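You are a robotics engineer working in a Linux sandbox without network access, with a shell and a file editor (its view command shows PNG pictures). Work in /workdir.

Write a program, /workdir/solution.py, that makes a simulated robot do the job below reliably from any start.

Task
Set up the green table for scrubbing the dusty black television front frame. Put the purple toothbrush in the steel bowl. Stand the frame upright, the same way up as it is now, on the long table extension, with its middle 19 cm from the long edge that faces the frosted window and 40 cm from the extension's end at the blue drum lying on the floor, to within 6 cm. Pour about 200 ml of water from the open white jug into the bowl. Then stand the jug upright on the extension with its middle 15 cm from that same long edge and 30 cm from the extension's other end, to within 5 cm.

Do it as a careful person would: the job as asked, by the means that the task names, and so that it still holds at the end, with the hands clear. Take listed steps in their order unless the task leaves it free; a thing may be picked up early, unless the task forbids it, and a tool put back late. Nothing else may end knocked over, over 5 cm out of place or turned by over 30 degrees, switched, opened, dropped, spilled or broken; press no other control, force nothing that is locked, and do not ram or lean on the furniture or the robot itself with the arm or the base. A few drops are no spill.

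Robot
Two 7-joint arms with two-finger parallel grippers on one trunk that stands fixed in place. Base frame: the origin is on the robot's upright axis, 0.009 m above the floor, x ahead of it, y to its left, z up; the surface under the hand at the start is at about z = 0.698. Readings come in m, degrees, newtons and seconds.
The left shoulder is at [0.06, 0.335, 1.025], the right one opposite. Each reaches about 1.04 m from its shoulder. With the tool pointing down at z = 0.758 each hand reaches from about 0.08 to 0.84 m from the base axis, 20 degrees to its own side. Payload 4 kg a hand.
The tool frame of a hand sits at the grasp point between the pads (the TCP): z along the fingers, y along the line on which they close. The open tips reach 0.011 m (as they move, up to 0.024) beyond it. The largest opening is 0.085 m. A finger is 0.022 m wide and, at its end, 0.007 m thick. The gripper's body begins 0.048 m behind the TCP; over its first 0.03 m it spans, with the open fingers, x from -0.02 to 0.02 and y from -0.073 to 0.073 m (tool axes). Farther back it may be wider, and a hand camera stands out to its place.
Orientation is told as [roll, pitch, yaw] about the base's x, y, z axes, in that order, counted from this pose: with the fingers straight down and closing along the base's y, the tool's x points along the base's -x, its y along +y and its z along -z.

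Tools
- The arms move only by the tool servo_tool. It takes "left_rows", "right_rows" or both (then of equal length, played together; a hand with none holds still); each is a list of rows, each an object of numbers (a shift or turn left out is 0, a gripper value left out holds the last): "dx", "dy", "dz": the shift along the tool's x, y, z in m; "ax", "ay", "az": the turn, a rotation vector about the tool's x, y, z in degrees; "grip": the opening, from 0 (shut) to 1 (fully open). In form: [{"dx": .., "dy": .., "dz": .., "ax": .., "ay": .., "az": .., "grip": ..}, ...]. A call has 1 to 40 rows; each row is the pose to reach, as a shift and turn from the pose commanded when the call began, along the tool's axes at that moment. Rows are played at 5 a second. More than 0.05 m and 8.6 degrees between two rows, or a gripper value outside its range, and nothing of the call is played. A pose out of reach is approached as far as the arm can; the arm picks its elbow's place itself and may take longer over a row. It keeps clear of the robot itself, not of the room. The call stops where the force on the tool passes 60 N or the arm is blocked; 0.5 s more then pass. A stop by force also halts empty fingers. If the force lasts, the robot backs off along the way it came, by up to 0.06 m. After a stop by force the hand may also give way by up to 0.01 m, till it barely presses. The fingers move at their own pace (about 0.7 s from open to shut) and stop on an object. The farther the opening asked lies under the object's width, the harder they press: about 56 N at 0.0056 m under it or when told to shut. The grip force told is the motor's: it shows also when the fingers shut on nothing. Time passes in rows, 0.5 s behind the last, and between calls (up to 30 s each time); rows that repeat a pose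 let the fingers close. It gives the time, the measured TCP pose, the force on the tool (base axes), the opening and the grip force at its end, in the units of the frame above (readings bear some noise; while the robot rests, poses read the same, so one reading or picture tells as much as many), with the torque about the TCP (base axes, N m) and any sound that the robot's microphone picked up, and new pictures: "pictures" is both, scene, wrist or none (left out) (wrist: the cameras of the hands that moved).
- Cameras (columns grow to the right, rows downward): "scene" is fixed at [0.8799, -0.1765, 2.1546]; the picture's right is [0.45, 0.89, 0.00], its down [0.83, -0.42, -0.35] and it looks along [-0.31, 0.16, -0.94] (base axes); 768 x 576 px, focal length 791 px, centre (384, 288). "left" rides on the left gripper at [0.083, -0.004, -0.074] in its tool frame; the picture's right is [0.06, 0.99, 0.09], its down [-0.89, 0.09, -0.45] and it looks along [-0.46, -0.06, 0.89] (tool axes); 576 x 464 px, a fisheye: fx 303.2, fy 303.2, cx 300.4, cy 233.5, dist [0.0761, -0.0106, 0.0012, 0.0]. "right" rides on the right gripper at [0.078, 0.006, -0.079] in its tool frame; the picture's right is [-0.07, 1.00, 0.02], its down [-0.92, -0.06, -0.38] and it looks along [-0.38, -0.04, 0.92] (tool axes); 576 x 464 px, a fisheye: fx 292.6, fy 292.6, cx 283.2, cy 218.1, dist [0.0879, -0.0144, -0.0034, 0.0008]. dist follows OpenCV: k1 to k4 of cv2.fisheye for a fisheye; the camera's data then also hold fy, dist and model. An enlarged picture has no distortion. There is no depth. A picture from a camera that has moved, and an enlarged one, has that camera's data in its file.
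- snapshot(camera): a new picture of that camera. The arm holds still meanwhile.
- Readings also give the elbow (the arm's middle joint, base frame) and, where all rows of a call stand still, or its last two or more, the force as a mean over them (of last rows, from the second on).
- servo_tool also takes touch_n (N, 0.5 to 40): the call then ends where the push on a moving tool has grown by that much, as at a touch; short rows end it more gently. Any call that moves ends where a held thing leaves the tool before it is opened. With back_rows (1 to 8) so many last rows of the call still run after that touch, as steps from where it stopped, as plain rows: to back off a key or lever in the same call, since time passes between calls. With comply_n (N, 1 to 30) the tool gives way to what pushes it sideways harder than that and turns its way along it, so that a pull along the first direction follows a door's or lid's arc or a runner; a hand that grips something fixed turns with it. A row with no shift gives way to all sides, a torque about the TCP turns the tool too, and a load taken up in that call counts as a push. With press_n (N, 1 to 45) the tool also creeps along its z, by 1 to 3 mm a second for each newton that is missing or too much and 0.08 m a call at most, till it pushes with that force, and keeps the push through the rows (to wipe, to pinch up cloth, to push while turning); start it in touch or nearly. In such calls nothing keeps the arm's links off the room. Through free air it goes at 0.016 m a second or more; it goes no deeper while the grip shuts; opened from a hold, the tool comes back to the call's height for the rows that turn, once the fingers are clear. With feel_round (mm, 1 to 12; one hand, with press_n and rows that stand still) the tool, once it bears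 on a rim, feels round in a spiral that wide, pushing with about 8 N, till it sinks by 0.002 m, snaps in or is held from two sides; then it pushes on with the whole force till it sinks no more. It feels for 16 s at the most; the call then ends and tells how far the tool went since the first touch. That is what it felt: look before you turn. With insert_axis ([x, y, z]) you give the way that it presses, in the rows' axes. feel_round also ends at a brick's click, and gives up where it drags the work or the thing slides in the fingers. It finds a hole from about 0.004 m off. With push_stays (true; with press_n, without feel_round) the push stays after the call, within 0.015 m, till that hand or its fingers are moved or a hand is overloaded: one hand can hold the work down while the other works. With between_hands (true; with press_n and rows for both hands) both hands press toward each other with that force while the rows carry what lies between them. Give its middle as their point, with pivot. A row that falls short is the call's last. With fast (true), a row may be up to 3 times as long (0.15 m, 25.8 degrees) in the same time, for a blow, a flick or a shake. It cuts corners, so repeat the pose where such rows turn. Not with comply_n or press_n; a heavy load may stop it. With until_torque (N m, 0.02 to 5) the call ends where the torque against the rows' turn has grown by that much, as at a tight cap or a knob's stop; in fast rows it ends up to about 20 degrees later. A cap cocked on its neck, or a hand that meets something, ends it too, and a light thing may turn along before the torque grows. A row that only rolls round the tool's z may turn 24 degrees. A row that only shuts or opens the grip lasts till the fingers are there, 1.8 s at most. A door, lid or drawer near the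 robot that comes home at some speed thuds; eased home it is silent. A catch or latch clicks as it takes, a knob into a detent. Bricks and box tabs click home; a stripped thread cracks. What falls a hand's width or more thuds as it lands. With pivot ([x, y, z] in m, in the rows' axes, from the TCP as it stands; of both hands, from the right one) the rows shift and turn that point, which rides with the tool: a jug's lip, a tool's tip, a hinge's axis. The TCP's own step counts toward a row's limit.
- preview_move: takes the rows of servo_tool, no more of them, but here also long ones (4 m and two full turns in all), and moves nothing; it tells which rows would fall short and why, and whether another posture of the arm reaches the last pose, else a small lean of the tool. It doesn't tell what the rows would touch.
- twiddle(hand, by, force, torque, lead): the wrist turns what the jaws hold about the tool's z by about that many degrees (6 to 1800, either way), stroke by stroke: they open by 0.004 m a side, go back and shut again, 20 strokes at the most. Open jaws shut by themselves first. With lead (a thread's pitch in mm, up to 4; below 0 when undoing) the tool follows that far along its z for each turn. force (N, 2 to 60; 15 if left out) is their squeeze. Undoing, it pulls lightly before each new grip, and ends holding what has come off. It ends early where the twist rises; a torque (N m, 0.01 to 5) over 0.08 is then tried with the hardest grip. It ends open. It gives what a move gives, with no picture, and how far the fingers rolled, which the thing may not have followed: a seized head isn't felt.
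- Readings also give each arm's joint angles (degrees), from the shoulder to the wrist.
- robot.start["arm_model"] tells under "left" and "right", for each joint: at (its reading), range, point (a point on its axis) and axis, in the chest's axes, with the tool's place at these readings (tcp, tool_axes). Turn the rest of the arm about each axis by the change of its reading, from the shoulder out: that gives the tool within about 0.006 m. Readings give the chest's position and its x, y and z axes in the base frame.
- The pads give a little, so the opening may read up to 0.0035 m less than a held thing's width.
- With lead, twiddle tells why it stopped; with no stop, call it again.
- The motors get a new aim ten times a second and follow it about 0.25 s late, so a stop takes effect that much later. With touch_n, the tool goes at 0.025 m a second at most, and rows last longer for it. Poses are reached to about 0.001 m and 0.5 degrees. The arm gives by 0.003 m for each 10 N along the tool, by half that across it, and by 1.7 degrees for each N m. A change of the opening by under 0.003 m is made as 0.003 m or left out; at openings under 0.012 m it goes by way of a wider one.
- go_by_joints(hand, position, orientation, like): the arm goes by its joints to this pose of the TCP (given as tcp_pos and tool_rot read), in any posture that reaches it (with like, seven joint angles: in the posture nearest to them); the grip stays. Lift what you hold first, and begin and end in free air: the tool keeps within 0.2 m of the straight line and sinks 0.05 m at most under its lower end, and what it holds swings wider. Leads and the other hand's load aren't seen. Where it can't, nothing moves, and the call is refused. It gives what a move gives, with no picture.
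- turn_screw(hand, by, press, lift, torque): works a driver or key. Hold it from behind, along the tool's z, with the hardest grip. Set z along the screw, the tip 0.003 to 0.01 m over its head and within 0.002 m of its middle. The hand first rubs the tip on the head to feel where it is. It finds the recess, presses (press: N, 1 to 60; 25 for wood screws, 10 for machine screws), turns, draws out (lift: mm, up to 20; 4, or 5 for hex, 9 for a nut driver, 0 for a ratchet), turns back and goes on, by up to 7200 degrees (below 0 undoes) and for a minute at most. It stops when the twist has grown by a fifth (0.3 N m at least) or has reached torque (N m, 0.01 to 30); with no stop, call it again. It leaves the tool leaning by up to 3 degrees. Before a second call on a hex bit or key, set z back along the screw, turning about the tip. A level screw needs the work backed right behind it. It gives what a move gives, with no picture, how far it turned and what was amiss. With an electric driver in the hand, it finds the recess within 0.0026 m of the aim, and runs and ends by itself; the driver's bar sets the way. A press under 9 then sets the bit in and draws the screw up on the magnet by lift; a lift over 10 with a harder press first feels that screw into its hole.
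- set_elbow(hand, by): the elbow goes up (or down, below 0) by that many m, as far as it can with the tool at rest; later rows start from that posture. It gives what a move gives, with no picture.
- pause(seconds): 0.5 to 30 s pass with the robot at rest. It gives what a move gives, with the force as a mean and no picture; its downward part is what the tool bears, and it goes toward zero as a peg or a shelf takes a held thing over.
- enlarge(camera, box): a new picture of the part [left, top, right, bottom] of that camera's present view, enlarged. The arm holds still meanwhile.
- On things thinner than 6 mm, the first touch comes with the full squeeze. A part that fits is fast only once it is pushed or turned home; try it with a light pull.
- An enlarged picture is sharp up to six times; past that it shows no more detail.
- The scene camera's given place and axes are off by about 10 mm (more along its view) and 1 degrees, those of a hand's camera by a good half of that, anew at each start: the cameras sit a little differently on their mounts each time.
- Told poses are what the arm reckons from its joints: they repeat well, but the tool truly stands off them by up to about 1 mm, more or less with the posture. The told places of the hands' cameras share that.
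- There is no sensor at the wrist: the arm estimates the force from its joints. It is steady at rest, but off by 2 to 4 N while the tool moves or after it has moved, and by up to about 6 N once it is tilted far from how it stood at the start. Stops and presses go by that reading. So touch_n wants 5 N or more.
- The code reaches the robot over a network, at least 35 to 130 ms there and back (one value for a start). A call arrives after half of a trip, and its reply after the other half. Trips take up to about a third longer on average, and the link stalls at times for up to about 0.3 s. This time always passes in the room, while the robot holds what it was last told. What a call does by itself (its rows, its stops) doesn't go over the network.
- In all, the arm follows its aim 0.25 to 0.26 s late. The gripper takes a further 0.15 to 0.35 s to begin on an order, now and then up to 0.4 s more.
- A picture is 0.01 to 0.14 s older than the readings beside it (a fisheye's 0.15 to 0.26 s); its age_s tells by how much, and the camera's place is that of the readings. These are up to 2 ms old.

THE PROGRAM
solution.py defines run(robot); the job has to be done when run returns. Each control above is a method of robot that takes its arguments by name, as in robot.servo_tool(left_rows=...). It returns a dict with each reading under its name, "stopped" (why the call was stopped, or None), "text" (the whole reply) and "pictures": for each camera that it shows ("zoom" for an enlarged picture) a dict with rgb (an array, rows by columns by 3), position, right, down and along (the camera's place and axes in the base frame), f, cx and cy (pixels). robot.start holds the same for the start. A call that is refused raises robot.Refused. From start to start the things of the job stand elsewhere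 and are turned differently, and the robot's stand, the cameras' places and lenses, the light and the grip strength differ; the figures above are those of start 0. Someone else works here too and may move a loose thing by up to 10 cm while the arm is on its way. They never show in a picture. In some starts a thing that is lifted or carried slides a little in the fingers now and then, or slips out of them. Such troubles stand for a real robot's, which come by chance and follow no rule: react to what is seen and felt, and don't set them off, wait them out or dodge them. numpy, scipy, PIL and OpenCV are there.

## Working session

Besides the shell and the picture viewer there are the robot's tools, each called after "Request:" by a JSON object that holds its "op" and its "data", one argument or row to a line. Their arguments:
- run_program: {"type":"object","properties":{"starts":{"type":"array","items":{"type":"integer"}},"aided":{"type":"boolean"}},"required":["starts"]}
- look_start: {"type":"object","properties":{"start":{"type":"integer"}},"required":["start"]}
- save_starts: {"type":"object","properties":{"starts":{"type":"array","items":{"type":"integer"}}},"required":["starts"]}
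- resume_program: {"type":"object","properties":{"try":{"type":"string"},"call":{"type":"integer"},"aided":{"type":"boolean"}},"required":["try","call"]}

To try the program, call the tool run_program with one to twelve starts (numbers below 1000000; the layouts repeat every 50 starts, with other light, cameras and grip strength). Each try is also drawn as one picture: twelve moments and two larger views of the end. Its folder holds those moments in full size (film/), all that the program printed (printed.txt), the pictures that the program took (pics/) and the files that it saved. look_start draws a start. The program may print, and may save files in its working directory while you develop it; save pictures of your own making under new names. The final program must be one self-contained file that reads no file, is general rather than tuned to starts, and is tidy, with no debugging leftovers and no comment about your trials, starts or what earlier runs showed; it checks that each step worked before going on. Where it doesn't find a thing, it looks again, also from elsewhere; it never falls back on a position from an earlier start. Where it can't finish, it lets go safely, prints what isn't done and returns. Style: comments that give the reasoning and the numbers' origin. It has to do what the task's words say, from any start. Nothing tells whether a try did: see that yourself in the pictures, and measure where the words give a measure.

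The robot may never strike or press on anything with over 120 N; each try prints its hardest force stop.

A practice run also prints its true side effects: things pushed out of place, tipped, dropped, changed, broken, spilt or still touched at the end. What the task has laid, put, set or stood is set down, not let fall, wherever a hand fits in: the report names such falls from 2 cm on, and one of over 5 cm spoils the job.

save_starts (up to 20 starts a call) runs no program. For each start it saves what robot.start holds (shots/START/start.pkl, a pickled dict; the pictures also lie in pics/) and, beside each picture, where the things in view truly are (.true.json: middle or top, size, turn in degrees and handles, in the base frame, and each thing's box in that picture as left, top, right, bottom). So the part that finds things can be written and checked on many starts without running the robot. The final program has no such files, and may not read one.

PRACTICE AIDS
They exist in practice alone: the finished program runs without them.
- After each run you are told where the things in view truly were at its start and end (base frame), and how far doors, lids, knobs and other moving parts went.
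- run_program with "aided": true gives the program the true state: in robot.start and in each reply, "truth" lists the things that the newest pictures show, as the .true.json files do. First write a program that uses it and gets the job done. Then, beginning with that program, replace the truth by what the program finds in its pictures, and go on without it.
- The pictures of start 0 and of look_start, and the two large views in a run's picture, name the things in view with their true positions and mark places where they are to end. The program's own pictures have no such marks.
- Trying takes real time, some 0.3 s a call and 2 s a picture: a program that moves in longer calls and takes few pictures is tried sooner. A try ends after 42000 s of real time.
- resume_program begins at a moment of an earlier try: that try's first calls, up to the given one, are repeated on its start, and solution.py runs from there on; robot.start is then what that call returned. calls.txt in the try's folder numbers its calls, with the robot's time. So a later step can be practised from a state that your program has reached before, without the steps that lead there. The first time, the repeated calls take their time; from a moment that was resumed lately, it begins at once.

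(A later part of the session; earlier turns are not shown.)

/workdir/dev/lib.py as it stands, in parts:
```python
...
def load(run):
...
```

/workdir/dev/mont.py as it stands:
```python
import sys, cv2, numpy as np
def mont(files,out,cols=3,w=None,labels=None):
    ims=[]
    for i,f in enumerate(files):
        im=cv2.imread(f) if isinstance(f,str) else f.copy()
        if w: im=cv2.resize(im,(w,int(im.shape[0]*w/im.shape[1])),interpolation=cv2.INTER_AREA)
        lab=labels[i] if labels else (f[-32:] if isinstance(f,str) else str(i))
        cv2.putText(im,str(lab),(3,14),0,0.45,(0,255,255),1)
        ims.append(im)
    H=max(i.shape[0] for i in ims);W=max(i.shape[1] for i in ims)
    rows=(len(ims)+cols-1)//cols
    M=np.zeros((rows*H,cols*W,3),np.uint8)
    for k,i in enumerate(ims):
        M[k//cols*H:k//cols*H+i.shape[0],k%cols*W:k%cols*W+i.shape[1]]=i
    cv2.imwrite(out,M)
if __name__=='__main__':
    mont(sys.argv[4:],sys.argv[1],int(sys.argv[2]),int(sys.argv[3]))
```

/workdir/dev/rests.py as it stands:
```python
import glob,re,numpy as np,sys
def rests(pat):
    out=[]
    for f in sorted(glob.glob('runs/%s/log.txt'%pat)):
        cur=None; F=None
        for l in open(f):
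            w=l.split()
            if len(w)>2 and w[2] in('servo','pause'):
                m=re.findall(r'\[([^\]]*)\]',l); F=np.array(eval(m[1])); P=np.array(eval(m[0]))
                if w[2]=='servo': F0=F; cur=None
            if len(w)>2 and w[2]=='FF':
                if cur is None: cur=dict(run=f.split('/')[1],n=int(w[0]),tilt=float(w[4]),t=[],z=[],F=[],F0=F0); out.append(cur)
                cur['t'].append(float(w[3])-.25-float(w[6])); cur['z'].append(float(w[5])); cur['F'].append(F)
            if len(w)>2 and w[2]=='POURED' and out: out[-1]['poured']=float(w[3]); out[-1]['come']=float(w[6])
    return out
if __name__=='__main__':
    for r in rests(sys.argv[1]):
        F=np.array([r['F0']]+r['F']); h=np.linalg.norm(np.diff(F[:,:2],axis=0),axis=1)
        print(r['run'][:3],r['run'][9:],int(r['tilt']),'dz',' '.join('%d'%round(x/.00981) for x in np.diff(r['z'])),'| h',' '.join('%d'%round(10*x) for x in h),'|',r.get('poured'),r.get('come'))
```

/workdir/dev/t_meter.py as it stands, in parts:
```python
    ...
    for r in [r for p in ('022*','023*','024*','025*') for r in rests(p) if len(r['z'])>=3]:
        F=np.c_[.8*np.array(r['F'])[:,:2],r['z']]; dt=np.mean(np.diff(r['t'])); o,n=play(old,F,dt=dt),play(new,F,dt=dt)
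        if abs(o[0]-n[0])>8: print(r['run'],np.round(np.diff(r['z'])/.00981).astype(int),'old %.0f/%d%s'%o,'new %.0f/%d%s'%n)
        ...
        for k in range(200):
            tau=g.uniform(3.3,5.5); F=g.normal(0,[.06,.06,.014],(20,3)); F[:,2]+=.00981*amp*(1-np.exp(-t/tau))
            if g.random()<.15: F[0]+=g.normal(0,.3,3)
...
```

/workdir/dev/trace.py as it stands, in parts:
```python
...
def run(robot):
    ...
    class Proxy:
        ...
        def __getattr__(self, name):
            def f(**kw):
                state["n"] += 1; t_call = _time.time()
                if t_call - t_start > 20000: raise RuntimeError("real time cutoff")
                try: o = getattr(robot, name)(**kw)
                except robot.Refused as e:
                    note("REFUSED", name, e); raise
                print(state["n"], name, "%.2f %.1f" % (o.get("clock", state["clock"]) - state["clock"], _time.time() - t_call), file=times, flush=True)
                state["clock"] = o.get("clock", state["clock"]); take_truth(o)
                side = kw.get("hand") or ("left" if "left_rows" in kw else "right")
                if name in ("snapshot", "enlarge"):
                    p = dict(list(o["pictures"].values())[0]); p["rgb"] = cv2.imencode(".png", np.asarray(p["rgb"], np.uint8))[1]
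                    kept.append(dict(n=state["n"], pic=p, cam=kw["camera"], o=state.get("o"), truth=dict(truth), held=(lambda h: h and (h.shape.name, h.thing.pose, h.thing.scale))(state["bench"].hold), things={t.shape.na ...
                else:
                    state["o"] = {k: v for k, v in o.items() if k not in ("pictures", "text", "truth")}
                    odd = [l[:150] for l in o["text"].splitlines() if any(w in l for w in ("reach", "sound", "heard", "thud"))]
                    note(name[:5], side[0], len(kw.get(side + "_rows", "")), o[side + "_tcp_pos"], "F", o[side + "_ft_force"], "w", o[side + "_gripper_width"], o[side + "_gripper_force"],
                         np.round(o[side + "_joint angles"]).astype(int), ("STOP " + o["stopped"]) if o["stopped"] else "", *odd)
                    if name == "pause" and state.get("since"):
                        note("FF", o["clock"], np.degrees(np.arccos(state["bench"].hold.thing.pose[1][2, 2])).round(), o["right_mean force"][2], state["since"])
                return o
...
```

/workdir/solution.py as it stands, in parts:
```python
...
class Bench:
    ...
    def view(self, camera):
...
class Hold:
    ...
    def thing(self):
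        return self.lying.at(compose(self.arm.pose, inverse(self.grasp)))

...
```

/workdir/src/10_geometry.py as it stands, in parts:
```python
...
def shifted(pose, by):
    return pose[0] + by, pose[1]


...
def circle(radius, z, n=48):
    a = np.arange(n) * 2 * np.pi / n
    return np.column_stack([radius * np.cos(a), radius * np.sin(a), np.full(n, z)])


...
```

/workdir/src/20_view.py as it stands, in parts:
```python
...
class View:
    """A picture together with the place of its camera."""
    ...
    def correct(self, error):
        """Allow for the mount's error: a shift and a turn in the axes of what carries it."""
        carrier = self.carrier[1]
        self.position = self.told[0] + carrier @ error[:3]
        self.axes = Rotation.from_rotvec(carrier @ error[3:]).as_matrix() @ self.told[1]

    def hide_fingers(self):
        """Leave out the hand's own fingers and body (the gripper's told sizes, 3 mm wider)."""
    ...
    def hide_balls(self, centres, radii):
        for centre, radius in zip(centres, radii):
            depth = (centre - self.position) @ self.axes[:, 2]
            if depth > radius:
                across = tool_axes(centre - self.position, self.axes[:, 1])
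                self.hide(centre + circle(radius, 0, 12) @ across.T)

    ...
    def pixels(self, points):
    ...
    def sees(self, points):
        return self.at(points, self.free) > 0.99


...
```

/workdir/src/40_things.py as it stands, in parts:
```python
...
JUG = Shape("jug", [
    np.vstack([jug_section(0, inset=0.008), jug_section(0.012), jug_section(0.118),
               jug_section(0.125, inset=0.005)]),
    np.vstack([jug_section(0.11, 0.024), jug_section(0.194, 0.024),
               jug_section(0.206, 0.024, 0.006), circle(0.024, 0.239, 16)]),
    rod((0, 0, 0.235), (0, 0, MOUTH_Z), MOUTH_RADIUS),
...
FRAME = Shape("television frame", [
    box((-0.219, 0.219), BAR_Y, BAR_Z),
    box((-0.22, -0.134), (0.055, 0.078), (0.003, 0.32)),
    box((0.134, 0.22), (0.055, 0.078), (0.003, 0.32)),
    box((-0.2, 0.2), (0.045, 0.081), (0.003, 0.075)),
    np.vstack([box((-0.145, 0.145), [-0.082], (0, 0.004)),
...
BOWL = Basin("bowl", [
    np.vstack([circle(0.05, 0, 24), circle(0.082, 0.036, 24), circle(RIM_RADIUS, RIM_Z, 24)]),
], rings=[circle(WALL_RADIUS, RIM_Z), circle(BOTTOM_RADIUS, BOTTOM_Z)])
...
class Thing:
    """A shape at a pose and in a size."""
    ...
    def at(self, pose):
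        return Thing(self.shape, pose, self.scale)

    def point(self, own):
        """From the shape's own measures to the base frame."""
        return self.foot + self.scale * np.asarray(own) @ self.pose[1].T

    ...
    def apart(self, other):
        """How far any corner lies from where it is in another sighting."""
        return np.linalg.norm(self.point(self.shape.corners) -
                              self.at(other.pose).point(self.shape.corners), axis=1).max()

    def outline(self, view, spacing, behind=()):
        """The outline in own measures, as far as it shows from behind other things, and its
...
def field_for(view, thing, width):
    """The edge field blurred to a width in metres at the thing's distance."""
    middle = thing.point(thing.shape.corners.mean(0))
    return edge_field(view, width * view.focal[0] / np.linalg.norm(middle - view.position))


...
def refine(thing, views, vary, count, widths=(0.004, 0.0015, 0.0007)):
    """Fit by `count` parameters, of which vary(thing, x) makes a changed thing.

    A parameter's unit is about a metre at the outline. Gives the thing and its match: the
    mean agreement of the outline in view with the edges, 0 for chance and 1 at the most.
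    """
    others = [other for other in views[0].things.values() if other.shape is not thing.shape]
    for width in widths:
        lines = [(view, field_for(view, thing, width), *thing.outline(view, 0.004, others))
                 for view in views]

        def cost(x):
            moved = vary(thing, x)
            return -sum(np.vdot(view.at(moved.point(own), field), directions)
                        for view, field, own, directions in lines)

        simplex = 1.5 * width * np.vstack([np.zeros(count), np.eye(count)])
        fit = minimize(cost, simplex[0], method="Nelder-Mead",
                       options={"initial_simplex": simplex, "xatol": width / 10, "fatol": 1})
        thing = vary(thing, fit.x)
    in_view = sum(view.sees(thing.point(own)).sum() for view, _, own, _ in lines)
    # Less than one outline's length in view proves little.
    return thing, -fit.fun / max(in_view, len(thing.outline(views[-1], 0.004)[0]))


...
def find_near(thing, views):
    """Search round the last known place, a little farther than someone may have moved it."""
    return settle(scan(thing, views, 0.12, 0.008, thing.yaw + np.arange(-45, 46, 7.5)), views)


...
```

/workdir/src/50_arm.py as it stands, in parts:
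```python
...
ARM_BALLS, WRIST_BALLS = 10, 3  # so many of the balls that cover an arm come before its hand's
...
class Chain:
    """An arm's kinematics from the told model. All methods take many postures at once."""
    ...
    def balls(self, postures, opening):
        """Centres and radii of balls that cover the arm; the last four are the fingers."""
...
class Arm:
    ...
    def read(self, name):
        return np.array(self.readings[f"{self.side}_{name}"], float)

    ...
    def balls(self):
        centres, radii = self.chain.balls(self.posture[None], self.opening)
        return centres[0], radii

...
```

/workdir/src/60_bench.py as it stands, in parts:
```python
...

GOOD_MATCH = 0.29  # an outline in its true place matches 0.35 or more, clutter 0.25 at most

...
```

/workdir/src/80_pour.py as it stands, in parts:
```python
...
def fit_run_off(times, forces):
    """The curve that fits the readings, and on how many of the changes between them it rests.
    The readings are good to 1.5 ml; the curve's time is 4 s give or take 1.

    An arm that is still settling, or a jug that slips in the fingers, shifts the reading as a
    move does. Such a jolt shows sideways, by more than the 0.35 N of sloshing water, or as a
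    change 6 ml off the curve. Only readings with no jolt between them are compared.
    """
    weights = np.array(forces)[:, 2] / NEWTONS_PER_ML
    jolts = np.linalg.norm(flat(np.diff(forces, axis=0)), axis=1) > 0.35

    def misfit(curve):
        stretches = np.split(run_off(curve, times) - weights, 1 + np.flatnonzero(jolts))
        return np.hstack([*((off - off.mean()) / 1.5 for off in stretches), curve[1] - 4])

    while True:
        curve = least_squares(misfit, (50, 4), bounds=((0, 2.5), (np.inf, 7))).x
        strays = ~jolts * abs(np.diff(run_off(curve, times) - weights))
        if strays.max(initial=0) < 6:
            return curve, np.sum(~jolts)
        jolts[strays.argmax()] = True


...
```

```bash
cd /workdir && cat > dev/x_false.py <<'EOF'


_measure_out, _redness_step, _bowl_is_dry, _count = measure_out, redness_step, bowl_is_dry, []
def measure_out(bench, hold, yaws):
    _count.append(1)
    if len(_count) == 1: bench.poured = 200
    else: _measure_out(bench, hold, yaws)
def bowl_is_dry(bench):
    seen = []
    def spy(view, rings): seen.append(_redness_step(view, rings)); return 0
    globals()["redness_step"] = spy; _bowl_is_dry(bench); globals()["redness_step"] = _redness_step
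    r = _bowl_is_dry(bench); print("dry?", r, "step %.3f" % max(seen, default=-1)); return r
EOF
sed -i 's|o\["right_mean force"\]\[2\], state\["since"\])|o["right_mean force"][2], state["since"], *o["right_mean force"][:2])|' dev/trace.py; grep -c 'force"\]\[:2\]' dev/trace.py; ./b dev/x_false.py
```

```text
1
1820 solution.py
```

Request:
{"op": "run_program", "data": {
  "starts": [41,33,80,87,90,92]
}}

```text
start 41: the program ran to its end; ended at 472 s after 274 calls; force stops 0; side effects: none; picture: runs/030_start41/film.png
truly, at the start (base frame, m): purple toothbrush middle [0.738, 0.127, 0.73], turned 28.0 degrees; wash bowl middle [0.582, -0.1, 0.768], turned -176.0 degrees; television front frame middle [0.711, 0.351, 0.887], turned -67.0 degrees; table extension top [0.427, 0.029, 0.723], turned -86.0 degrees; water jug middle [0.332, -0.105, 0.857], turned -88.0 degrees
truly, at the end (base frame, m): purple toothbrush middle [0.554, -0.114, 0.783], turned 28.0 degrees; wash bowl middle [0.583, -0.099, 0.768], turned -176.0 degrees; television front frame middle [0.411, 0.27, 0.887], turned -56.0 degrees; table extension top [0.427, 0.029, 0.723], turned -86.0 degrees; water jug middle [0.421, -0.318, 0.857], turned -154.0 degrees
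truly, parts that move: pliers handle turns from 0 (shut) to 32 (open) degrees: 0.1 at the start, 0.1 to 0.1 on the way, 0.1 at the end; television channel up key slides from 0 (shut) to 2 (open) mm: -0 at the start, -0 to -0 on the way, -0 at the end; television channel down key slides from 0 (shut) to 2 (open) mm: -0 at the start, -0 to -0 on the way, -0 at the end; television volume up key slides from 0 (shut) to 2 (open) mm: -0 at the start, -0 to -0 on the way, -0 at the end; television volume down key slides from 0 (shut) to 2 (open) mm: -0 at the start, -0 to -0 on the way, -0 at the end; television menu key slides from 0 (shut) to 2 (open) mm: -0 at the start, -0 to -0 on the way, -0 at the end; television power key slides from 0 (shut) to 2 (open) mm: -0 at the start, -0 to -0 on the way, -0 at the end
While trying to put the toothbrush in the bowl: the right arm stopped: stopped in row 6 (right hand): the held thing left the tool; the commanded pose is now the measured one.
dry? True step 0.008
The bowl is still dry, so what was counted was no water.
dry? False step 0.091
All is done; about 198 ml are in the bowl.

start 33: the program ran to its end; ended at 1565 s after 676 calls; force stops 0; side effects: none; picture: runs/030_start33/film.png
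truly, at the start (base frame, m): purple toothbrush middle [0.817, 0.076, 0.742], turned 24.0 degrees; wash bowl middle [0.657, -0.127, 0.78], turned 3.0 degrees; television front frame middle [0.806, 0.304, 0.901], turned -71.0 degrees; table extension top [0.495, -0.002, 0.734], turned -90.0 degrees; water jug middle [0.388, -0.159, 0.87], turned 16.0 degrees
truly, at the end (base frame, m): purple toothbrush middle [0.632, -0.138, 0.795], turned 24.0 degrees; wash bowl middle [0.661, -0.124, 0.78], turned 2.0 degrees; television front frame middle [0.495, 0.255, 0.901], turned -74.0 degrees; table extension top [0.495, -0.002, 0.734], turned -90.0 degrees; water jug middle [0.455, -0.368, 0.87], turned -171.0 degrees
truly, parts that move: pliers handle turns from 0 (shut) to 32 (open) degrees: 0.1 at the start, 0.1 to 0.1 on the way, 0.1 at the end; television channel up key slides from 0 (shut) to 2 (open) mm: -0 at the start, -0 to -0 on the way, -0 at the end; television channel down key slides from 0 (shut) to 2 (open) mm: -0 at the start, -0 to -0 on the way, -0 at the end; television volume up key slides from 0 (shut) to 2 (open) mm: -0 at the start, -0 to -0 on the way, -0 at the end; television volume down key slides from 0 (shut) to 2 (open) mm: -0 at the start, -0 to -0 on the way, -0 at the end; television menu key slides from 0 (shut) to 2 (open) mm: -0 at the start, -0 to -0 on the way, -0 at the end; television power key slides from 0 (shut) to 2 (open) mm: -0 at the start, -0 to -0 on the way, -0 at the end
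dry? True step 0.005
The bowl is still dry, so what was counted was no water.
While trying to pour the water: the jug isn't seen in one place.
While trying to pour the water: the jug isn't seen in one place.
While trying to pour the water: the jug isn't seen in one place.
While trying to pour the water: the jug isn't seen in one place.
Not done, or not seen to be done: pour the water; stand the jug in its place.

start 80: the program ran to its end; ended at 417 s after 230 calls; force stops 0; side effects: none; picture: runs/030_start80/film.png
truly, at the start (base frame, m): purple toothbrush middle [0.736, 0.069, 0.745], turned 29.0 degrees; wash bowl middle [0.607, -0.162, 0.782], turned -85.0 degrees; television front frame middle [0.705, 0.296, 0.904], turned -66.0 degrees; table extension top [0.421, -0.037, 0.737], turned -85.0 degrees; water jug middle [0.392, -0.169, 0.873], turned 97.0 degrees
truly, at the end (base frame, m): purple toothbrush middle [0.579, -0.179, 0.798], turned 30.0 degrees; wash bowl middle [0.608, -0.162, 0.782], turned -85.0 degrees; television front frame middle [0.389, 0.212, 0.904], turned -70.0 degrees; table extension top [0.421, -0.037, 0.737], turned -85.0 degrees; water jug middle [0.417, -0.4, 0.873], turned -179.0 degrees
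truly, parts that move: pliers handle turns from 0 (shut) to 32 (open) degrees: 0.1 at the start, 0.1 to 0.1 on the way, 0.1 at the end; television channel up key slides from 0 (shut) to 2 (open) mm: -0 at the start, -0 to -0 on the way, -0 at the end; television channel down key slides from 0 (shut) to 2 (open) mm: -0 at the start, -0 to -0 on the way, -0 at the end; television volume up key slides from 0 (shut) to 2 (open) mm: -0 at the start, -0 to -0 on the way, -0 at the end; television volume down key slides from 0 (shut) to 2 (open) mm: -0 at the start, -0 to -0 on the way, -0 at the end; television menu key slides from 0 (shut) to 2 (open) mm: -0 at the start, -0 to -0 on the way, -0 at the end; television power key slides from 0 (shut) to 2 (open) mm: -0 at the start, -0 to -0 on the way, -0 at the end
dry? True step 0.006
The bowl is still dry, so what was counted was no water.
dry? False step 0.075
All is done; about 201 ml are in the bowl.

start 87: the program ran to its end; ended at 432 s after 243 calls; force stops 0; side effects: none; picture: runs/030_start87/film.png
truly, at the start (base frame, m): purple toothbrush middle [0.792, 0.098, 0.735], turned 30.0 degrees; wash bowl middle [0.666, -0.13, 0.773], turned -84.0 degrees; television front frame middle [0.76, 0.321, 0.892], turned -66.0 degrees; table extension top [0.484, -0.007, 0.728], turned -84.0 degrees; water jug middle [0.377, -0.141, 0.862], turned -12.0 degrees
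truly, at the end (base frame, m): purple toothbrush middle [0.641, -0.143, 0.788], turned 30.0 degrees; wash bowl middle [0.67, -0.128, 0.773], turned -86.0 degrees; television front frame middle [0.459, 0.231, 0.892], turned -69.0 degrees; table extension top [0.484, -0.007, 0.728], turned -84.0 degrees; water jug middle [0.484, -0.359, 0.862], turned -167.0 degrees
truly, parts that move: pliers handle turns from 0 (shut) to 32 (open) degrees: 0.1 at the start, 0.1 to 0.1 on the way, 0.1 at the end; television channel up key slides from 0 (shut) to 2 (open) mm: -0 at the start, -0 to -0 on the way, -0 at the end; television channel down key slides from 0 (shut) to 2 (open) mm: -0 at the start, -0 to -0 on the way, -0 at the end; television volume up key slides from 0 (shut) to 2 (open) mm: -0 at the start, -0 to -0 on the way, -0 at the end; television volume down key slides from 0 (shut) to 2 (open) mm: -0 at the start, -0 to -0 on the way, -0 at the end; television menu key slides from 0 (shut) to 2 (open) mm: -0 at the start, -0 to -0 on the way, -0 at the end; television power key slides from 0 (shut) to 2 (open) mm: -0 at the start, -0 to -0 on the way, -0 at the end
dry? True step 0.006
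The bowl is still dry, so what was counted was no water.
dry? False step 0.084
All is done; about 200 ml are in the bowl.

start 90: the program ran to its end; ended at 398 s after 227 calls; force stops 0; side effects: none; picture: runs/030_start90/film.png
truly, at the start (base frame, m): purple toothbrush middle [0.794, -0.021, 0.739], turned 18.0 degrees; wash bowl middle [0.603, -0.195, 0.777], turned 168.0 degrees; television front frame middle [0.808, 0.207, 0.898], turned -77.0 degrees; table extension top [0.466, -0.062, 0.731], turned -96.0 degrees; water jug middle [0.33, -0.141, 0.867], turned -91.0 degrees
truly, at the end (base frame, m): purple toothbrush middle [0.573, -0.204, 0.793], turned 18.0 degrees; wash bowl middle [0.604, -0.195, 0.777], turned 168.0 degrees; television front frame middle [0.485, 0.179, 0.898], turned -81.0 degrees; table extension top [0.466, -0.062, 0.731], turned -96.0 degrees; water jug middle [0.386, -0.415, 0.867], turned -171.0 degrees
truly, parts that move: pliers handle turns from 0 (shut) to 32 (open) degrees: 0.1 at the start, 0.1 to 0.1 on the way, 0.1 at the end; television channel up key slides from 0 (shut) to 2 (open) mm: -0 at the start, -0 to -0 on the way, -0 at the end; television power key slides from 0 (shut) to 2 (open) mm: -0 at the start, -0 to -0 on the way, -0 at the end; television channel down key slides from 0 (shut) to 2 (open) mm: -0 at the start, -0 to -0 on the way, -0 at the end; television volume up key slides from 0 (shut) to 2 (open) mm: -0 at the start, -0 to -0 on the way, -0 at the end; television volume down key slides from 0 (shut) to 2 (open) mm: -0 at the start, -0 to -0 on the way, -0 at the end; television menu key slides from 0 (shut) to 2 (open) mm: -0 at the start, -0 to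 -0 on the way, -0 at the end
dry? True step 0.006
The bowl is still dry, so what was counted was no water.
dry? False step 0.053
All is done; about 198 ml are in the bowl.

start 92: the program ran to its end; ended at 420 s after 244 calls; force stops 0; side effects: none; picture: runs/030_start92/film.png
truly, at the start (base frame, m): purple toothbrush middle [0.786, 0.049, 0.736], turned 24.0 degrees; wash bowl middle [0.597, -0.154, 0.773], turned 164.0 degrees; television front frame middle [0.777, 0.273, 0.893], turned -71.0 degrees; table extension top [0.469, -0.025, 0.728], turned -90.0 degrees; water jug middle [0.358, -0.159, 0.862], turned 89.0 degrees
truly, at the end (base frame, m): purple toothbrush middle [0.572, -0.166, 0.789], turned 24.0 degrees; wash bowl middle [0.601, -0.153, 0.773], turned 164.0 degrees; television front frame middle [0.469, 0.223, 0.893], turned -76.0 degrees; table extension top [0.469, -0.025, 0.728], turned -90.0 degrees; water jug middle [0.432, -0.374, 0.862], turned -179.0 degrees
truly, parts that move: pliers handle turns from 0 (shut) to 32 (open) degrees: 0.1 at the start, 0.1 to 0.1 on the way, 0.1 at the end; television channel up key slides from 0 (shut) to 2 (open) mm: -0 at the start, -0 to -0 on the way, -0 at the end; television channel down key slides from 0 (shut) to 2 (open) mm: -0 at the start, -0 to -0 on the way, -0 at the end; television volume up key slides from 0 (shut) to 2 (open) mm: -0 at the start, -0 to -0 on the way, -0 at the end; television volume down key slides from 0 (shut) to 2 (open) mm: -0 at the start, -0 to -0 on the way, -0 at the end; television menu key slides from 0 (shut) to 2 (open) mm: -0 at the start, -0 to -0 on the way, -0 at the end; television power key slides from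 0 (shut) to 2 (open) mm: -0 at the start, -0 to -0 on the way, -0 at the end
dry? True step 0.006
The bowl is still dry, so what was counted was no water.
dry? False step 0.067
All is done; about 201 ml are in the bowl.
```

```bash
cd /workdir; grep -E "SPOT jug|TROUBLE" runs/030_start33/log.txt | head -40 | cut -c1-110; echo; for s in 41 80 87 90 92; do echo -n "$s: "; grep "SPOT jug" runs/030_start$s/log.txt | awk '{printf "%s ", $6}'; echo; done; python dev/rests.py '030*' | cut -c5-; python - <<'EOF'
import glob,numpy as np
H=[]
for f in glob.glob('/workdir/runs/030*/log.txt'):
    prev=None;k=0
    for l in open(f):
        w=l.split()
        if len(w)>8 and w[2]=='FF':
            cur=(w[6],np.array(w[7:9],float)); k=k+1 if prev and prev[0]==cur[0] else 0
            if k>1: H.append(np.linalg.norm(cur[1]-prev[1]))
            prev=cur
print('sideways change of the mean force',len(H),np.percentile(H,[50,90,97,100]))
EOF
```

```text
 27  46.7 SPOT jug True m0.37 [ 0.3873 -0.1599] 15.2 s1.025  10.2s
 39  87.2 SPOT jug False m0.19 [ 0.3873 -0.1599] 15.2 s1.025  0.6s
 72 136.3 SPOT jug True m0.33 [ 0.3874 -0.1626] 17.7 s1.028  0.6s
 86 168.9 SPOT jug True m0.33 [ 0.3875 -0.1622] 17.7 s1.028  0.5s
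 92 179.7 SPOT jug True m0.33 [ 0.3879 -0.1611] 16.3 s1.023  0.8s
111 222.8 SPOT jug True m0.30 [ 0.4218 -0.1661] -137.4 s1.015  0.9s
144 282.4 SPOT jug True m0.35 [ 0.4537 -0.3682] -169.1 s1.029  0.5s
152 297.0 SPOT jug False m0.27 [ 0.4537 -0.3682] -169.1 s1.029  0.8s
152 297.0 SPOT jug False m0.27 [ 0.4537 -0.3682] -169.1 s1.029  0.5s
177 349.4 SPOT jug True m0.42 [ 0.4542 -0.3698] -173.6 s1.023  16.1s
184 376.0 SPOT jug False m0.28 [ 0.4542 -0.3698] -173.6 s1.023  0.8s
184 376.0 SPOT jug False m0.28 [ 0.4542 -0.3698] -173.6 s1.023  0.5s
208 426.7 SPOT jug True m0.41 [ 0.454  -0.3686] -171.2 s1.019  16.5s
216 454.3 SPOT jug False m0.26 [ 0.454  -0.3686] -171.2 s1.019  0.9s
216 454.3 SPOT jug False m0.26 [ 0.454  -0.3686] -171.2 s1.019  0.5s
241 507.1 SPOT jug True m0.41 [ 0.454  -0.3706] -174.2 s1.021  15.4s
248 533.3 SPOT jug False m0.27 [ 0.454  -0.3706] -174.2 s1.021  0.9s
248 533.3 SPOT jug False m0.27 [ 0.454  -0.3706] -174.2 s1.021  0.6s
274 586.4 SPOT jug True m0.41 [ 0.4541 -0.3691] -171.8 s1.019  16.2s
274 586.4 TROUBLE the jug isn't seen in one place
277 586.4 SPOT jug True m0.34 [ 0.4538 -0.3684] -168.4 s1.030  0.5s
284 615.0 SPOT jug False m0.27 [ 0.4538 -0.3684] -168.4 s1.030  0.8s
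284 615.0 SPOT jug False m0.27 [ 0.4538 -0.3684] -168.4 s1.030  0.5s
309 667.6 SPOT jug True m0.42 [ 0.4544 -0.3698] -173.7 s1.023  16.4s
317 695.3 SPOT jug False m0.28 [ 0.4544 -0.3698] -173.7 s1.023  0.9s
317 695.3 SPOT jug False m0.28 [ 0.4544 -0.3698] -173.7 s1.023  0.6s
341 745.5 SPOT jug True m0.41 [ 0.454  -0.3683] -170.9 s1.020  16.1s
348 772.0 SPOT jug False m0.26 [ 0.454  -0.3683] -170.9 s1.020  0.8s
348 772.0 SPOT jug False m0.26 [ 0.454  -0.3683] -170.9 s1.020  0.5s
373 824.5 SPOT jug True m0.41 [ 0.4538 -0.3706] -174.1 s1.022  15.9s
381 851.8 SPOT jug False m0.27 [ 0.4538 -0.3706] -174.1 s1.022  0.8s
381 851.8 SPOT jug False m0.27 [ 0.4538 -0.3706] -174.1 s1.022  0.5s
406 903.5 SPOT jug True m0.41 [ 0.4542 -0.3694] -172.0 s1.020  16.2s
406 903.5 TROUBLE the jug isn't seen in one place
411 921.4 SPOT jug True m0.34 [ 0.4538 -0.3682] -167.4 s1.030  0.6s
419 935.0 SPOT jug False m0.28 [ 0.4538 -0.3682] -167.4 s1.030  0.9s
419 935.0 SPOT jug False m0.28 [ 0.4538 -0.3682] -167.4 s1.030  0.5s
444 987.5 SPOT jug True m0.41 [ 0.4548 -0.3704] -173.3 s1.023  15.6s
451 1013.5 SPOT jug False m0.28 [ 0.4548 -0.3704] -173.3 s1.023  0.8s
451 1013.5 SPOT jug False m0.28 [ 0.4548 -0.3704] -173.3 s1.023  0.5s

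41: m0.53 m0.32 m0.29 m0.52 m0.51 m0.47 m0.49 m0.51 m0.45 m0.51 
80: m0.51 m0.41 m0.60 m0.58 m0.52 m0.46 m0.51 m0.44 m0.51 
87: m0.54 m0.48 m0.52 m0.47 m0.45 m0.50 m0.50 m0.43 m0.51 
90: m0.52 m0.17 m0.53 m0.53 m0.49 m0.45 m0.57 m0.48 m0.57 
92: m0.53 m0.50 m0.61 m0.58 m0.52 m0.50 m0.49 m0.46 m0.47 
41 85 dz 2 2 -2 | h 2 0 0 1 | 0.0 0.0
41 88 dz -1 0 | h 0 0 0 | 0.0 0.0
41 91 dz -1 0 | h 6 1 2 | 0.0 0.0
41 93 dz -2 2 | h 8 1 2 | 0.0 0.0
41 96 dz -4 -1 -1 | h 2 1 2 1 | 0.0 0.0
41 98 dz 1 1 | h 1 1 0 | 0.0 0.0
41 101 dz 1 2 5 2 2 | h 1 2 1 1 1 1 | 20.0 5.0
41 103 dz 18 14 12 10 8 | h 3 1 1 1 2 2 | 113.0 25.0
41 105 dz 23 18 | h 3 1 0 | 198.0 49.0
80 96 dz -2 2 | h 6 1 0 | 0.0 0.0
80 99 dz -2 0 | h 6 0 2 | 0.0 0.0
80 102 dz 0 1 | h 3 1 1 | 0.0 0.0
80 104 dz 6 4 6 6 6 | h 6 2 1 1 1 1 | 41.0 13.0
80 107 dz 21 16 14 13 10 | h 2 1 0 1 2 1 | 150.0 36.0
80 107 dz 8 5 4 7 6 4 3 | h 1 0 1 1 0 1 1 1 | 201.0 12.0
87 92 dz 1 -1 | h 1 1 0 | 0.0 0.0
87 94 dz -1 -2 0 | h 2 0 1 0 | 0.0 0.0
87 97 dz -2 2 | h 3 1 1 | 0.0 0.0
87 99 dz 1 -3 -1 -1 1 | h 1 1 0 1 1 0 | 0.0 0.0
87 102 dz 15 8 7 6 6 | h 2 0 1 1 1 1 | 63.0 12.0
87 104 dz 28 18 16 9 6 8 5 6 7 5 6 | h 2 1 1 1 1 0 1 1 0 1 1 1 | 200.0 11.0
90 96 dz 31 -3 -2 2 -2 0 | h 6 2 1 1 0 2 1 | 0.0 0.0
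90 98 dz 0 -1 | h 4 1 1 | 0.0 0.0
90 100 dz 2 -2 | h 8 1 1 | 0.0 0.0
90 103 dz 2 -1 | h 4 1 0 | 0.0 0.0
90 105 dz 14 12 8 9 6 | h 4 2 1 1 1 1 | 75.0 19.0
90 108 dz 25 21 16 13 | h 5 1 1 0 1 | 198.0 39.0
92 94 dz -3 1 -1 | h 3 1 0 1 | 0.0 0.0
92 97 dz 21 0 2 | h 5 0 0 1 | 0.0 0.0
92 99 dz 4 -2 -1 -1 0 | h 13 3 0 1 1 1 | 0.0 0.0
92 102 dz -4 -1 -3 -1 -2 | h 3 1 0 0 0 0 | 0.0 0.0
92 105 dz 7 5 4 6 6 | h 2 1 1 0 1 2 | 40.0 12.0
92 107 dz 17 13 12 8 9 | h 2 1 1 0 1 1 | 129.0 25.0
92 108 dz 15 12 9 11 | h 1 1 0 1 0 | 201.0 29.0
sideways change of the mean force 94 [0.01414214 0.03162278 0.04123106 0.06      ]
```

```bash
cd /workdir && cat > dev/t_glare.py <<'EOF'
exec(open('dev/lib.py').read())
def triples(run):
    D=pickle.load(open('runs/%s/trace.pkl'%run,'rb')); K=D['views']
    start=pickle.load(open('shots/0/start.pkl','rb')); chains={s:Chain(start,s) for s in ('left','right')}
    for i in range(9,len(K)-2):
        ks=K[i:i+3]
        if [k['cam'] for k in ks]!=['left','right','scene'] or ks[2]['n']-ks[0]['n']!=2: continue
        def make(ks=ks):
            things={sh:Thing(sh,*ks[0]['things'][sh.name]) for sh in (JUG,BOWL,FRAME)}; views=[]
            for k in ks:
                p=dict(k['pic']); p['rgb']=cv2.imdecode(p['rgb'],1); v=View(p,k['cam'],k['o']); v.correct(D['errors'][v.camera]); v.table_colour=D['colours'][v.camera]; v.things=things; v.hide_fingers()
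                for s,c in chains.items():
                    ce,r=c.balls(np.array([k['o'][s+'_joint angles']]),k['o'][s+'_gripper_width']); v.hide_balls(ce[0][:ARM_BALLS] if s==v.camera else ce[0],r)
                views.append(v)
            return views,things
        yield ks[2]['n'],ks[0].get('held'),make
if __name__=='__main__':
    rows=[]
    for n,held,make in triples('030_start33'):
        if n in (111,152):
            views,things=make(); ims=[]
            for v in views:
                im=np.ascontiguousarray(v.rgb[...,::-1].astype(np.uint8)); t=things[JUG]; P=t.point(t.outline(v,.012)[0])
                for q in v.pixels(P[v.sees(P)]): cv2.circle(im,tuple(int(x) for x in q.round()),1,(0,0,255),-1)
                ims.append(cv2.resize(im,(520,400),interpolation=cv2.INTER_AREA))
            rows.append(np.hstack(ims))
    cv2.imwrite('/tmp/a.png',np.vstack(rows))
EOF
python dev/t_glare.py
```

```text
(no output)
```

View /tmp/a.png

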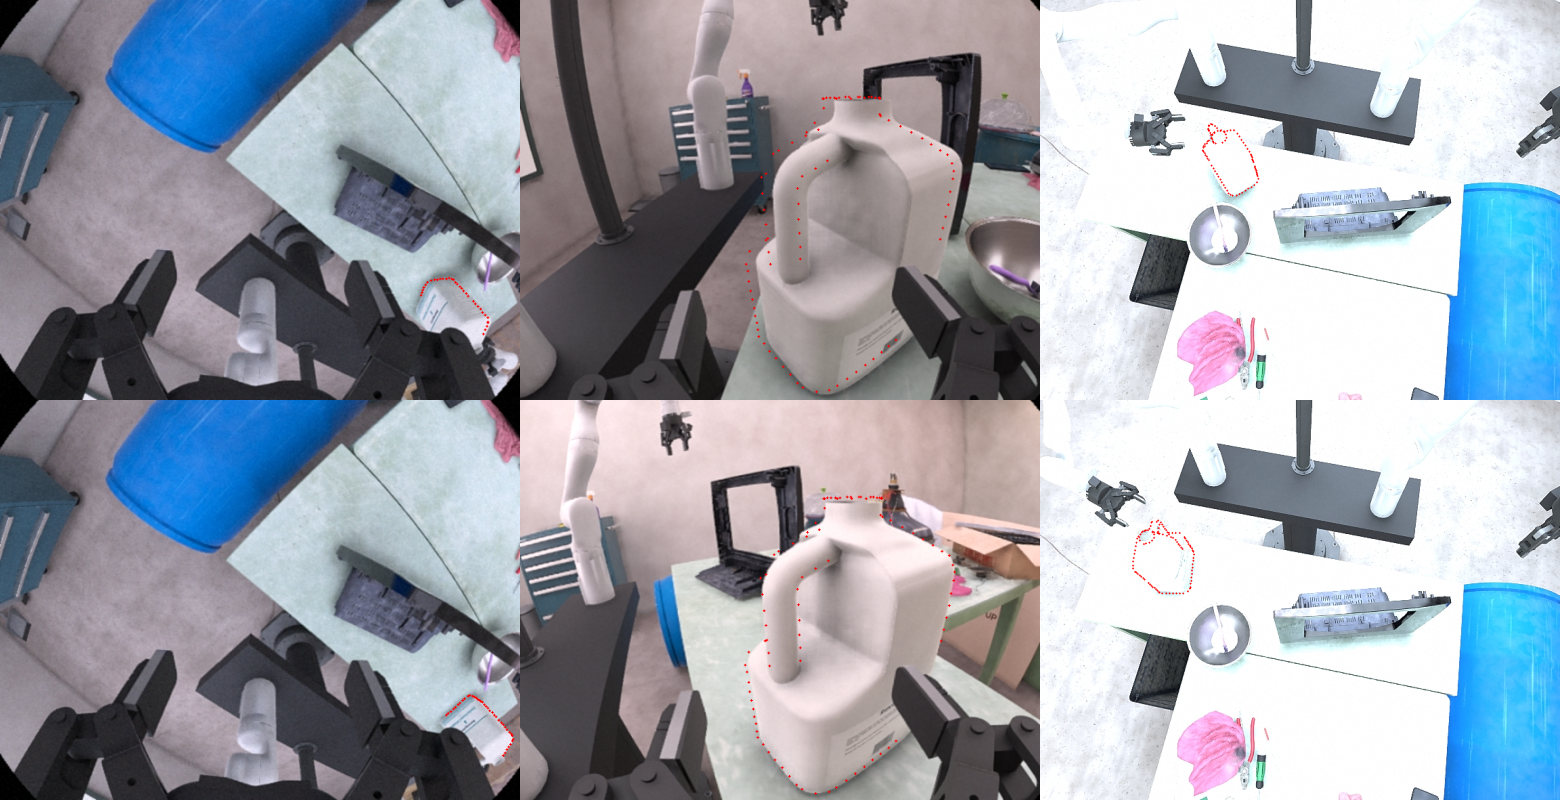

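```bash
cd /workdir && python - <<'EOF'
p='src/80_pour.py'; s=open(p).read()
old='''move does. Such a jolt shows sideways, by more than the 0.35 N of sloshing water, or as a
    change 6 ml off the curve. Only readings with no jolt between them are compared.'''
assert old in s
s=s.replace(old,'''move does. Such a jolt shows sideways, where sloshing water makes 0.1 N at most, or as a
    change 6 ml off the curve. Only readings with no jolt between them are compared.''').replace("axis=1) > 0.35","axis=1) > 0.15")
open(p,'w').write(s)
EOF
cat > dev/t_glare2.py <<'EOF'
__name__='x'; exec(open('dev/t_glare.py').read())
def matches(t,views):
    others=[o for o in views[0].things.values() if o.shape is not t.shape]; num=num2=a=b=0
    for v in views:
        own,d=t.outline(v,.004,others); P=t.point(own); e=(v.at(P,field_for(v,t,.0007))*d).sum(-1); ok=v.sees(P)&(v.at(P).min(-1)<245)
        num+=e.sum(); a+=v.sees(P).sum(); b+=ok.sum()
    L=len(t.outline(views[-1],.004)[0]); return num/max(a,L),num/max(b,L)
W=[]
for d in glob.glob('runs/0[123]*/trace.pkl'):
    if int(d[5:8])<19: continue
    d=d[:-10]; W.append((max(np.mean([(cv2.imread(f)[::8,::8].min(-1)>245).mean() for f in sorted(glob.glob(d+'/pics/*_%s.png'%c))[2:8:2]]) for c in ('scene','left','right')),d[5:]))
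W.sort(reverse=True); print([(round(float(a),2),b) for a,b in W[:8]],len(W))
for _,run in W[:4]:
    T=[];C=[]
    for n,held,make in triples(run):
        if held or n>200: continue
        views,things=make(); t,m=find_near(things[JUG],views); T.append('%.2f>%.2f%s'%(*matches(t,views),'' if t.apart(things[JUG])<.025 else '(off %.0fcm)'%(100*t.apart(things[JUG]))))
        for by in ((0,-.27,0),(0,.27,0),(.27,0,0),(.3,.3,0)):
            c,m=find_near(t.at(shifted(things[JUG].pose,np.array(by))),views); C.append(matches(c,views))
    print(run,'true',*T,'| clutter max old %.2f new %.2f'%tuple(np.max(C,0)),flush=True)
EOF
timeout 560 python dev/t_glare2.py
```

```text
[(0.54, '030_start33'), (0.24, '024_start8'), (0.11, '024_start13'), (0.09, '023_start73'), (0.09, '020_start121'), (0.06, '019_start54'), (0.06, '024_start17'), (0.04, '019_start56')] 61
030_start33 true 0.32>0.46 0.20>0.20 0.33>0.46 0.33>0.50 0.33>0.46 0.33>0.44 0.30>0.41 0.34>0.49 0.28>0.41 0.28>0.41 | clutter max old 0.21 new 0.28
024_start8 true 0.38>0.46 0.39>0.39 0.39>0.46 0.40>0.48 0.44>0.50(off 3cm) 0.38>0.48 0.43>0.45 | clutter max old 0.24 new 0.24
024_start13 true 0.48>0.54 0.52>0.56 0.45>0.54 0.49>0.55 0.48>0.48 0.52>0.55 | clutter max old 0.25 new 0.25
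023_start73 true 0.60>0.62 0.50>0.52 0.58>0.63 0.50>0.51 0.48>0.55 | clutter max old 0.22 new 0.24
```

```bash
cd /workdir && sed -i 's/np.c_\[.8\*/np.c_[.25*/; s/\[.06,.06,.014\]/[.02,.02,.014]/' dev/t_meter.py && python dev/t_meter.py | grep -v '^02'
```

```text
start 41 readings: old (np.float64(193.23299657710896), 4, '') new (np.float64(3.504423758523214), 9, '')
other wet rests 65 new-old -0.0 +- 0.0
dry calm | old mean 0 sd 1, >40: 0.0% | new mean 0 sd 1, >40: 0.0%
wet calm | old mean 1 sd 5, >40: 0.0% | new mean 1 sd 5, >40: 0.5%
last calm | old mean 2 sd 7, >40: 0.5% | new mean 1 sd 5, >40: 0.0%
dry jolt | old mean 77 sd 142, >40: 28.0% | new mean 3 sd 15, >40: 0.5%
wet jolt | old mean 111 sd 180, >40: 77.5% | new mean 5 sd 31, >40: 3.5%
last jolt | old mean 85 sd 171, >40: 71.5% | new mean 4 sd 25, >40: 3.0%
```

```bash
cd /workdir && python - <<'EOF'
p='src/40_things.py'; s=open(p).read()
old='''    in_view = sum(view.sees(thing.point(own)).sum() for view, _, own, _ in lines)
'''
assert old in s
s=s.replace(old,'''    in_view = sum(view.clarity(thing.point(own)).sum() for view, _, own, _ in lines)
''')
open(p,'w').write(s)
p='src/20_view.py'; s=open(p).read()
old='''        return self.at(points, self.free) > 0.99
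'''
assert old in s
s=s.replace(old,old+'''
    def clarity(self, points):
        """How much a missing edge at the points tells: little where all is washed out white."""
        return self.sees(points) * np.where(self.at(points).min(-1) < 245, 1, 1 / 3)
''')
open(p,'w').write(s)
EOF
cat > dev/t_glare3.py <<'EOF'
__name__='x'; exec(open('dev/t_glare.py').read())
for run in ('030_start33','024_start8'):
    T=[];C=[]
    for n,held,make in triples(run):
        if held or n>260: continue
        views,things=make(); t,m=find_near(things[JUG],views); T.append('%.2f'%m)
        for by in ((0,-.27,0),(0,.27,0),(.27,0,0),(.3,.3,0)): C.append(find_near(t.at(shifted(things[JUG].pose,np.array(by))),views)[1])
    print(run,'true',*T,'| clutter max %.2f'%max(C),flush=True)
EOF
timeout 500 python dev/t_glare3.py; ./b clean; python -m pyflakes solution.py 2>&1 | head; awk 'length>100' solution.py | wc -l; diff dev/final_v1.py solution.py; cp solution.py dev/final_v2.py; md5sum solution.py
```

```text
030_start33 true 0.40 0.19 0.41 0.43 0.40 0.39 0.36 0.43 0.35 0.36 0.33 0.34 | clutter max 0.28
024_start8 true 0.43 0.39 0.43 0.45 0.47 0.44 0.45 0.48 | clutter max 0.24
1736 solution.py
python3.13: No module named pyflakes
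0
197a198,201
>     def clarity(self, points):
>         """How much a missing edge at the points tells: little where all is washed out white."""
>         return self.sees(points) * np.where(self.at(points).min(-1) < 245, 1, 1 / 3)
> 
509a514,515
> # Heights on the inside of its wall, and the radii there.
> WALL = (BOTTOM_Z, 0.015, 0.028, 0.045, RIM_Z), (BOTTOM_RADIUS, 0.056, 0.065, 0.076, WALL_RADIUS)
621c627
<     in_view = sum(view.sees(thing.point(own)).sum() for view, _, own, _ in lines)
---
>     in_view = sum(view.clarity(thing.point(own)).sum() for view, _, own, _ in lines)
898,899c904,908
<     def view(self, camera):
<         picture = self.robot.snapshot(camera=camera)["pictures"][camera]
---
>     def view(self, camera, part=None):
>         if part:
>             picture = self.robot.enlarge(camera=camera, box=part)["pictures"]["zoom"]
>         else:
>             picture = self.robot.snapshot(camera=camera)["pictures"][camera]
918a928,934
>     def close_up(self, thing):
>         """An enlarged view of the thing from above, with a border of 10 pixels."""
>         whole = self.views()[-1]
>         pixels = whole.pixels(thing.point(thing.shape.corners)).astype(int)
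>         pixels = np.clip(pixels, 10, np.subtract(whole.free.shape[::-1], 10))
>         return self.view("scene", np.r_[pixels.min(0) - 10, pixels.max(0) + 10].tolist())
> 
1523,1527c1539,1545
< def fit_run_off(times, weights):
<     """The curve that fits the readings, which are good to 1.5 ml; its time is 4 s give or take 1.
< 
<     The first reading often, and the second seldom, is from before the arm has settled: they
<     are left out where that gains more than its price.
---
> def fit_run_off(times, forces):
>     """The curve that fits the readings, and on how many of the changes between them it rests.
>     The readings are good to 1.5 ml; the curve's time is 4 s give or take 1.
> 
>     An arm that is still settling, or a jug that slips in the fingers, shifts the reading as a
>     move does. Such a jolt shows sideways, where sloshing water makes 0.1 N at most, or as a
>     change 6 ml off the curve. Only readings with no jolt between them are compared.
1529,1535c1547,1559
<     def misfit(curve, first):
<         off = (run_off(curve, times) - weights)[first:]
<         return np.r_[(off - off.mean()) / 1.5, curve[1] - 4]
< 
<     fits = [least_squares(misfit, (50, 4), args=(first,), bounds=((-np.inf, 2.5), (np.inf, 7)))
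<             for first in range(3)]
<     return fits[np.argmin([fit.cost + price for fit, price in zip(fits, (0, 2, 6))])].x
---
>     weights = np.array(forces)[:, 2] / NEWTONS_PER_ML
>     jolts = np.linalg.norm(flat(np.diff(forces, axis=0)), axis=1) > 0.15
> 
>     def misfit(curve):
>         stretches = np.split(run_off(curve, times) - weights, 1 + np.flatnonzero(jolts))
>         return np.hstack([*((off - off.mean()) / 1.5 for off in stretches), curve[1] - 4])
> 
>     while True:
>         curve = least_squares(misfit, (50, 4), bounds=((0, 2.5), (np.inf, 7))).x
>         strays = ~jolts * abs(np.diff(run_off(curve, times) - weights))
>         if strays.max(initial=0) < 6:
>             return curve, np.sum(~jolts)
>         jolts[strays.argmax()] = True
1547,1548c1571,1572
<     before, times, weights = bench.poured, [], []
<     while True:
---
>     before, to_come, times, forces = bench.poured, 0, [], []
>     while bench.readings["clock"] < since + 15:  # by then all but 2 percent have run off
1552,1555c1576,1577
<         weights.append(hold.arm.read("mean force")[2] / NEWTONS_PER_ML)
<         if len(times) < 3:
<             continue
<         if len(times) < 5 and np.ptp(weights[-3:]) < 3:
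---
>         forces.append(hold.arm.read("mean force"))
>         if len(times) in (3, 4) and np.ptp(forces[-3:], axis=0)[2] < 3 * NEWTONS_PER_ML:
1557a1580,1582
>         curve, calm = fit_run_off(times, forces)
>         if calm < max(2, len(times) / 2):  # jolts may look like a flow, but hardly most of them
>             continue
1559,1564c1584,1588
<         curve = fit_run_off(times, weights)
<         now, later, in_all = before + run_off(curve, times[-1] + np.r_[0.7, 1.7, np.inf]).clip(0)
<         bench.poured = now
<         falls_short = len(times) >= 6 and in_all < WATER - 10
<         if now + later > 2 * WATER or falls_short or times[-1] > 15:
<             return in_all - now
---
>         now, later, in_all = before + run_off(curve, times[-1] + np.r_[0.7, 1.7, np.inf])
>         bench.poured, to_come = now, in_all - now
>         if now + later > 2 * WATER or (calm >= 5 and in_all < WATER - 10):
>             break
>     return to_come
1589c1613
<     while not water_is_poured(bench):
---
>     while not is_enough(bench.poured):
1628c1652
< def water_is_poured(bench):
---
> def is_enough(poured):
1630c1654,1681
<     return bench.poured > WATER - 15
---
>     return poured > WATER - 15
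> 
> 
> def redness_step(view, rings):
>     """The most that the redness grows, all round, from the 4 mm under a ring to those over it."""
>     red = tints(view.at(rings), view.table_colour)[1]
>     return max(np.median((red[i:i + 8] - red[i - 8:i]).mean(0)) for i in range(8, len(red) - 8))
> 
> 
> def bowl_is_dry(bench):
>     """Whether the lower half of the bowl's wall is in plain view and shows no waterline.
> 
>     Water takes red out of the steel's colour: by 0.05 or more at its line, where the dry wall
>     has steps of about 0.01. The line is thin, so the bowl's place is tried 6 mm either way.
>     """
>     bowl = bench.find(BOWL)
>     view = bench.close_up(bowl)
>     rings = bowl.point([circle(np.interp(z, *WALL), z) for z in np.arange(0.012, 0.05, 0.0005)])
>     offsets = level_grid((-0.006, 0.007), (-0.006, 0.007), 0, 0.0015).reshape(-1, 3)
>     plain = np.mean(view.sees(rings) & ~is_glare(view.at(rings))) > 0.75
>     return plain and all(redness_step(view, rings + offset) < 0.022 for offset in offsets)
> 
> 
> def water_is_poured(bench):
>     if is_enough(bench.poured) and bowl_is_dry(bench):
>         print("The bowl is still dry, so what was counted was no water.")
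>         bench.poured = 0.0
>     return is_enough(bench.poured)
e2f51cee9b6891a55fb9a1e3733e9795  solution.py
```

```bash
cd /workdir && sed -i 's/matches 0.35 or more, clutter 0.25 at most/matches 0.33 or more, clutter up to 0.28/' src/60_bench.py && sed -i 's/# jolts may look like a flow, but hardly most of them/# by chance, a few of many jolts may pass for a flow/' src/80_pour.py && ./b clean && cp solution.py dev/final_v2.py && md5sum solution.py && awk 'length>100' solution.py | wc -l; grep -nE "truth|open\(|pickle|note\(" solution.py
```

```text
1736 solution.py
3a0fbcadcdb716f03c0b42765c30ead0  solution.py
0
```

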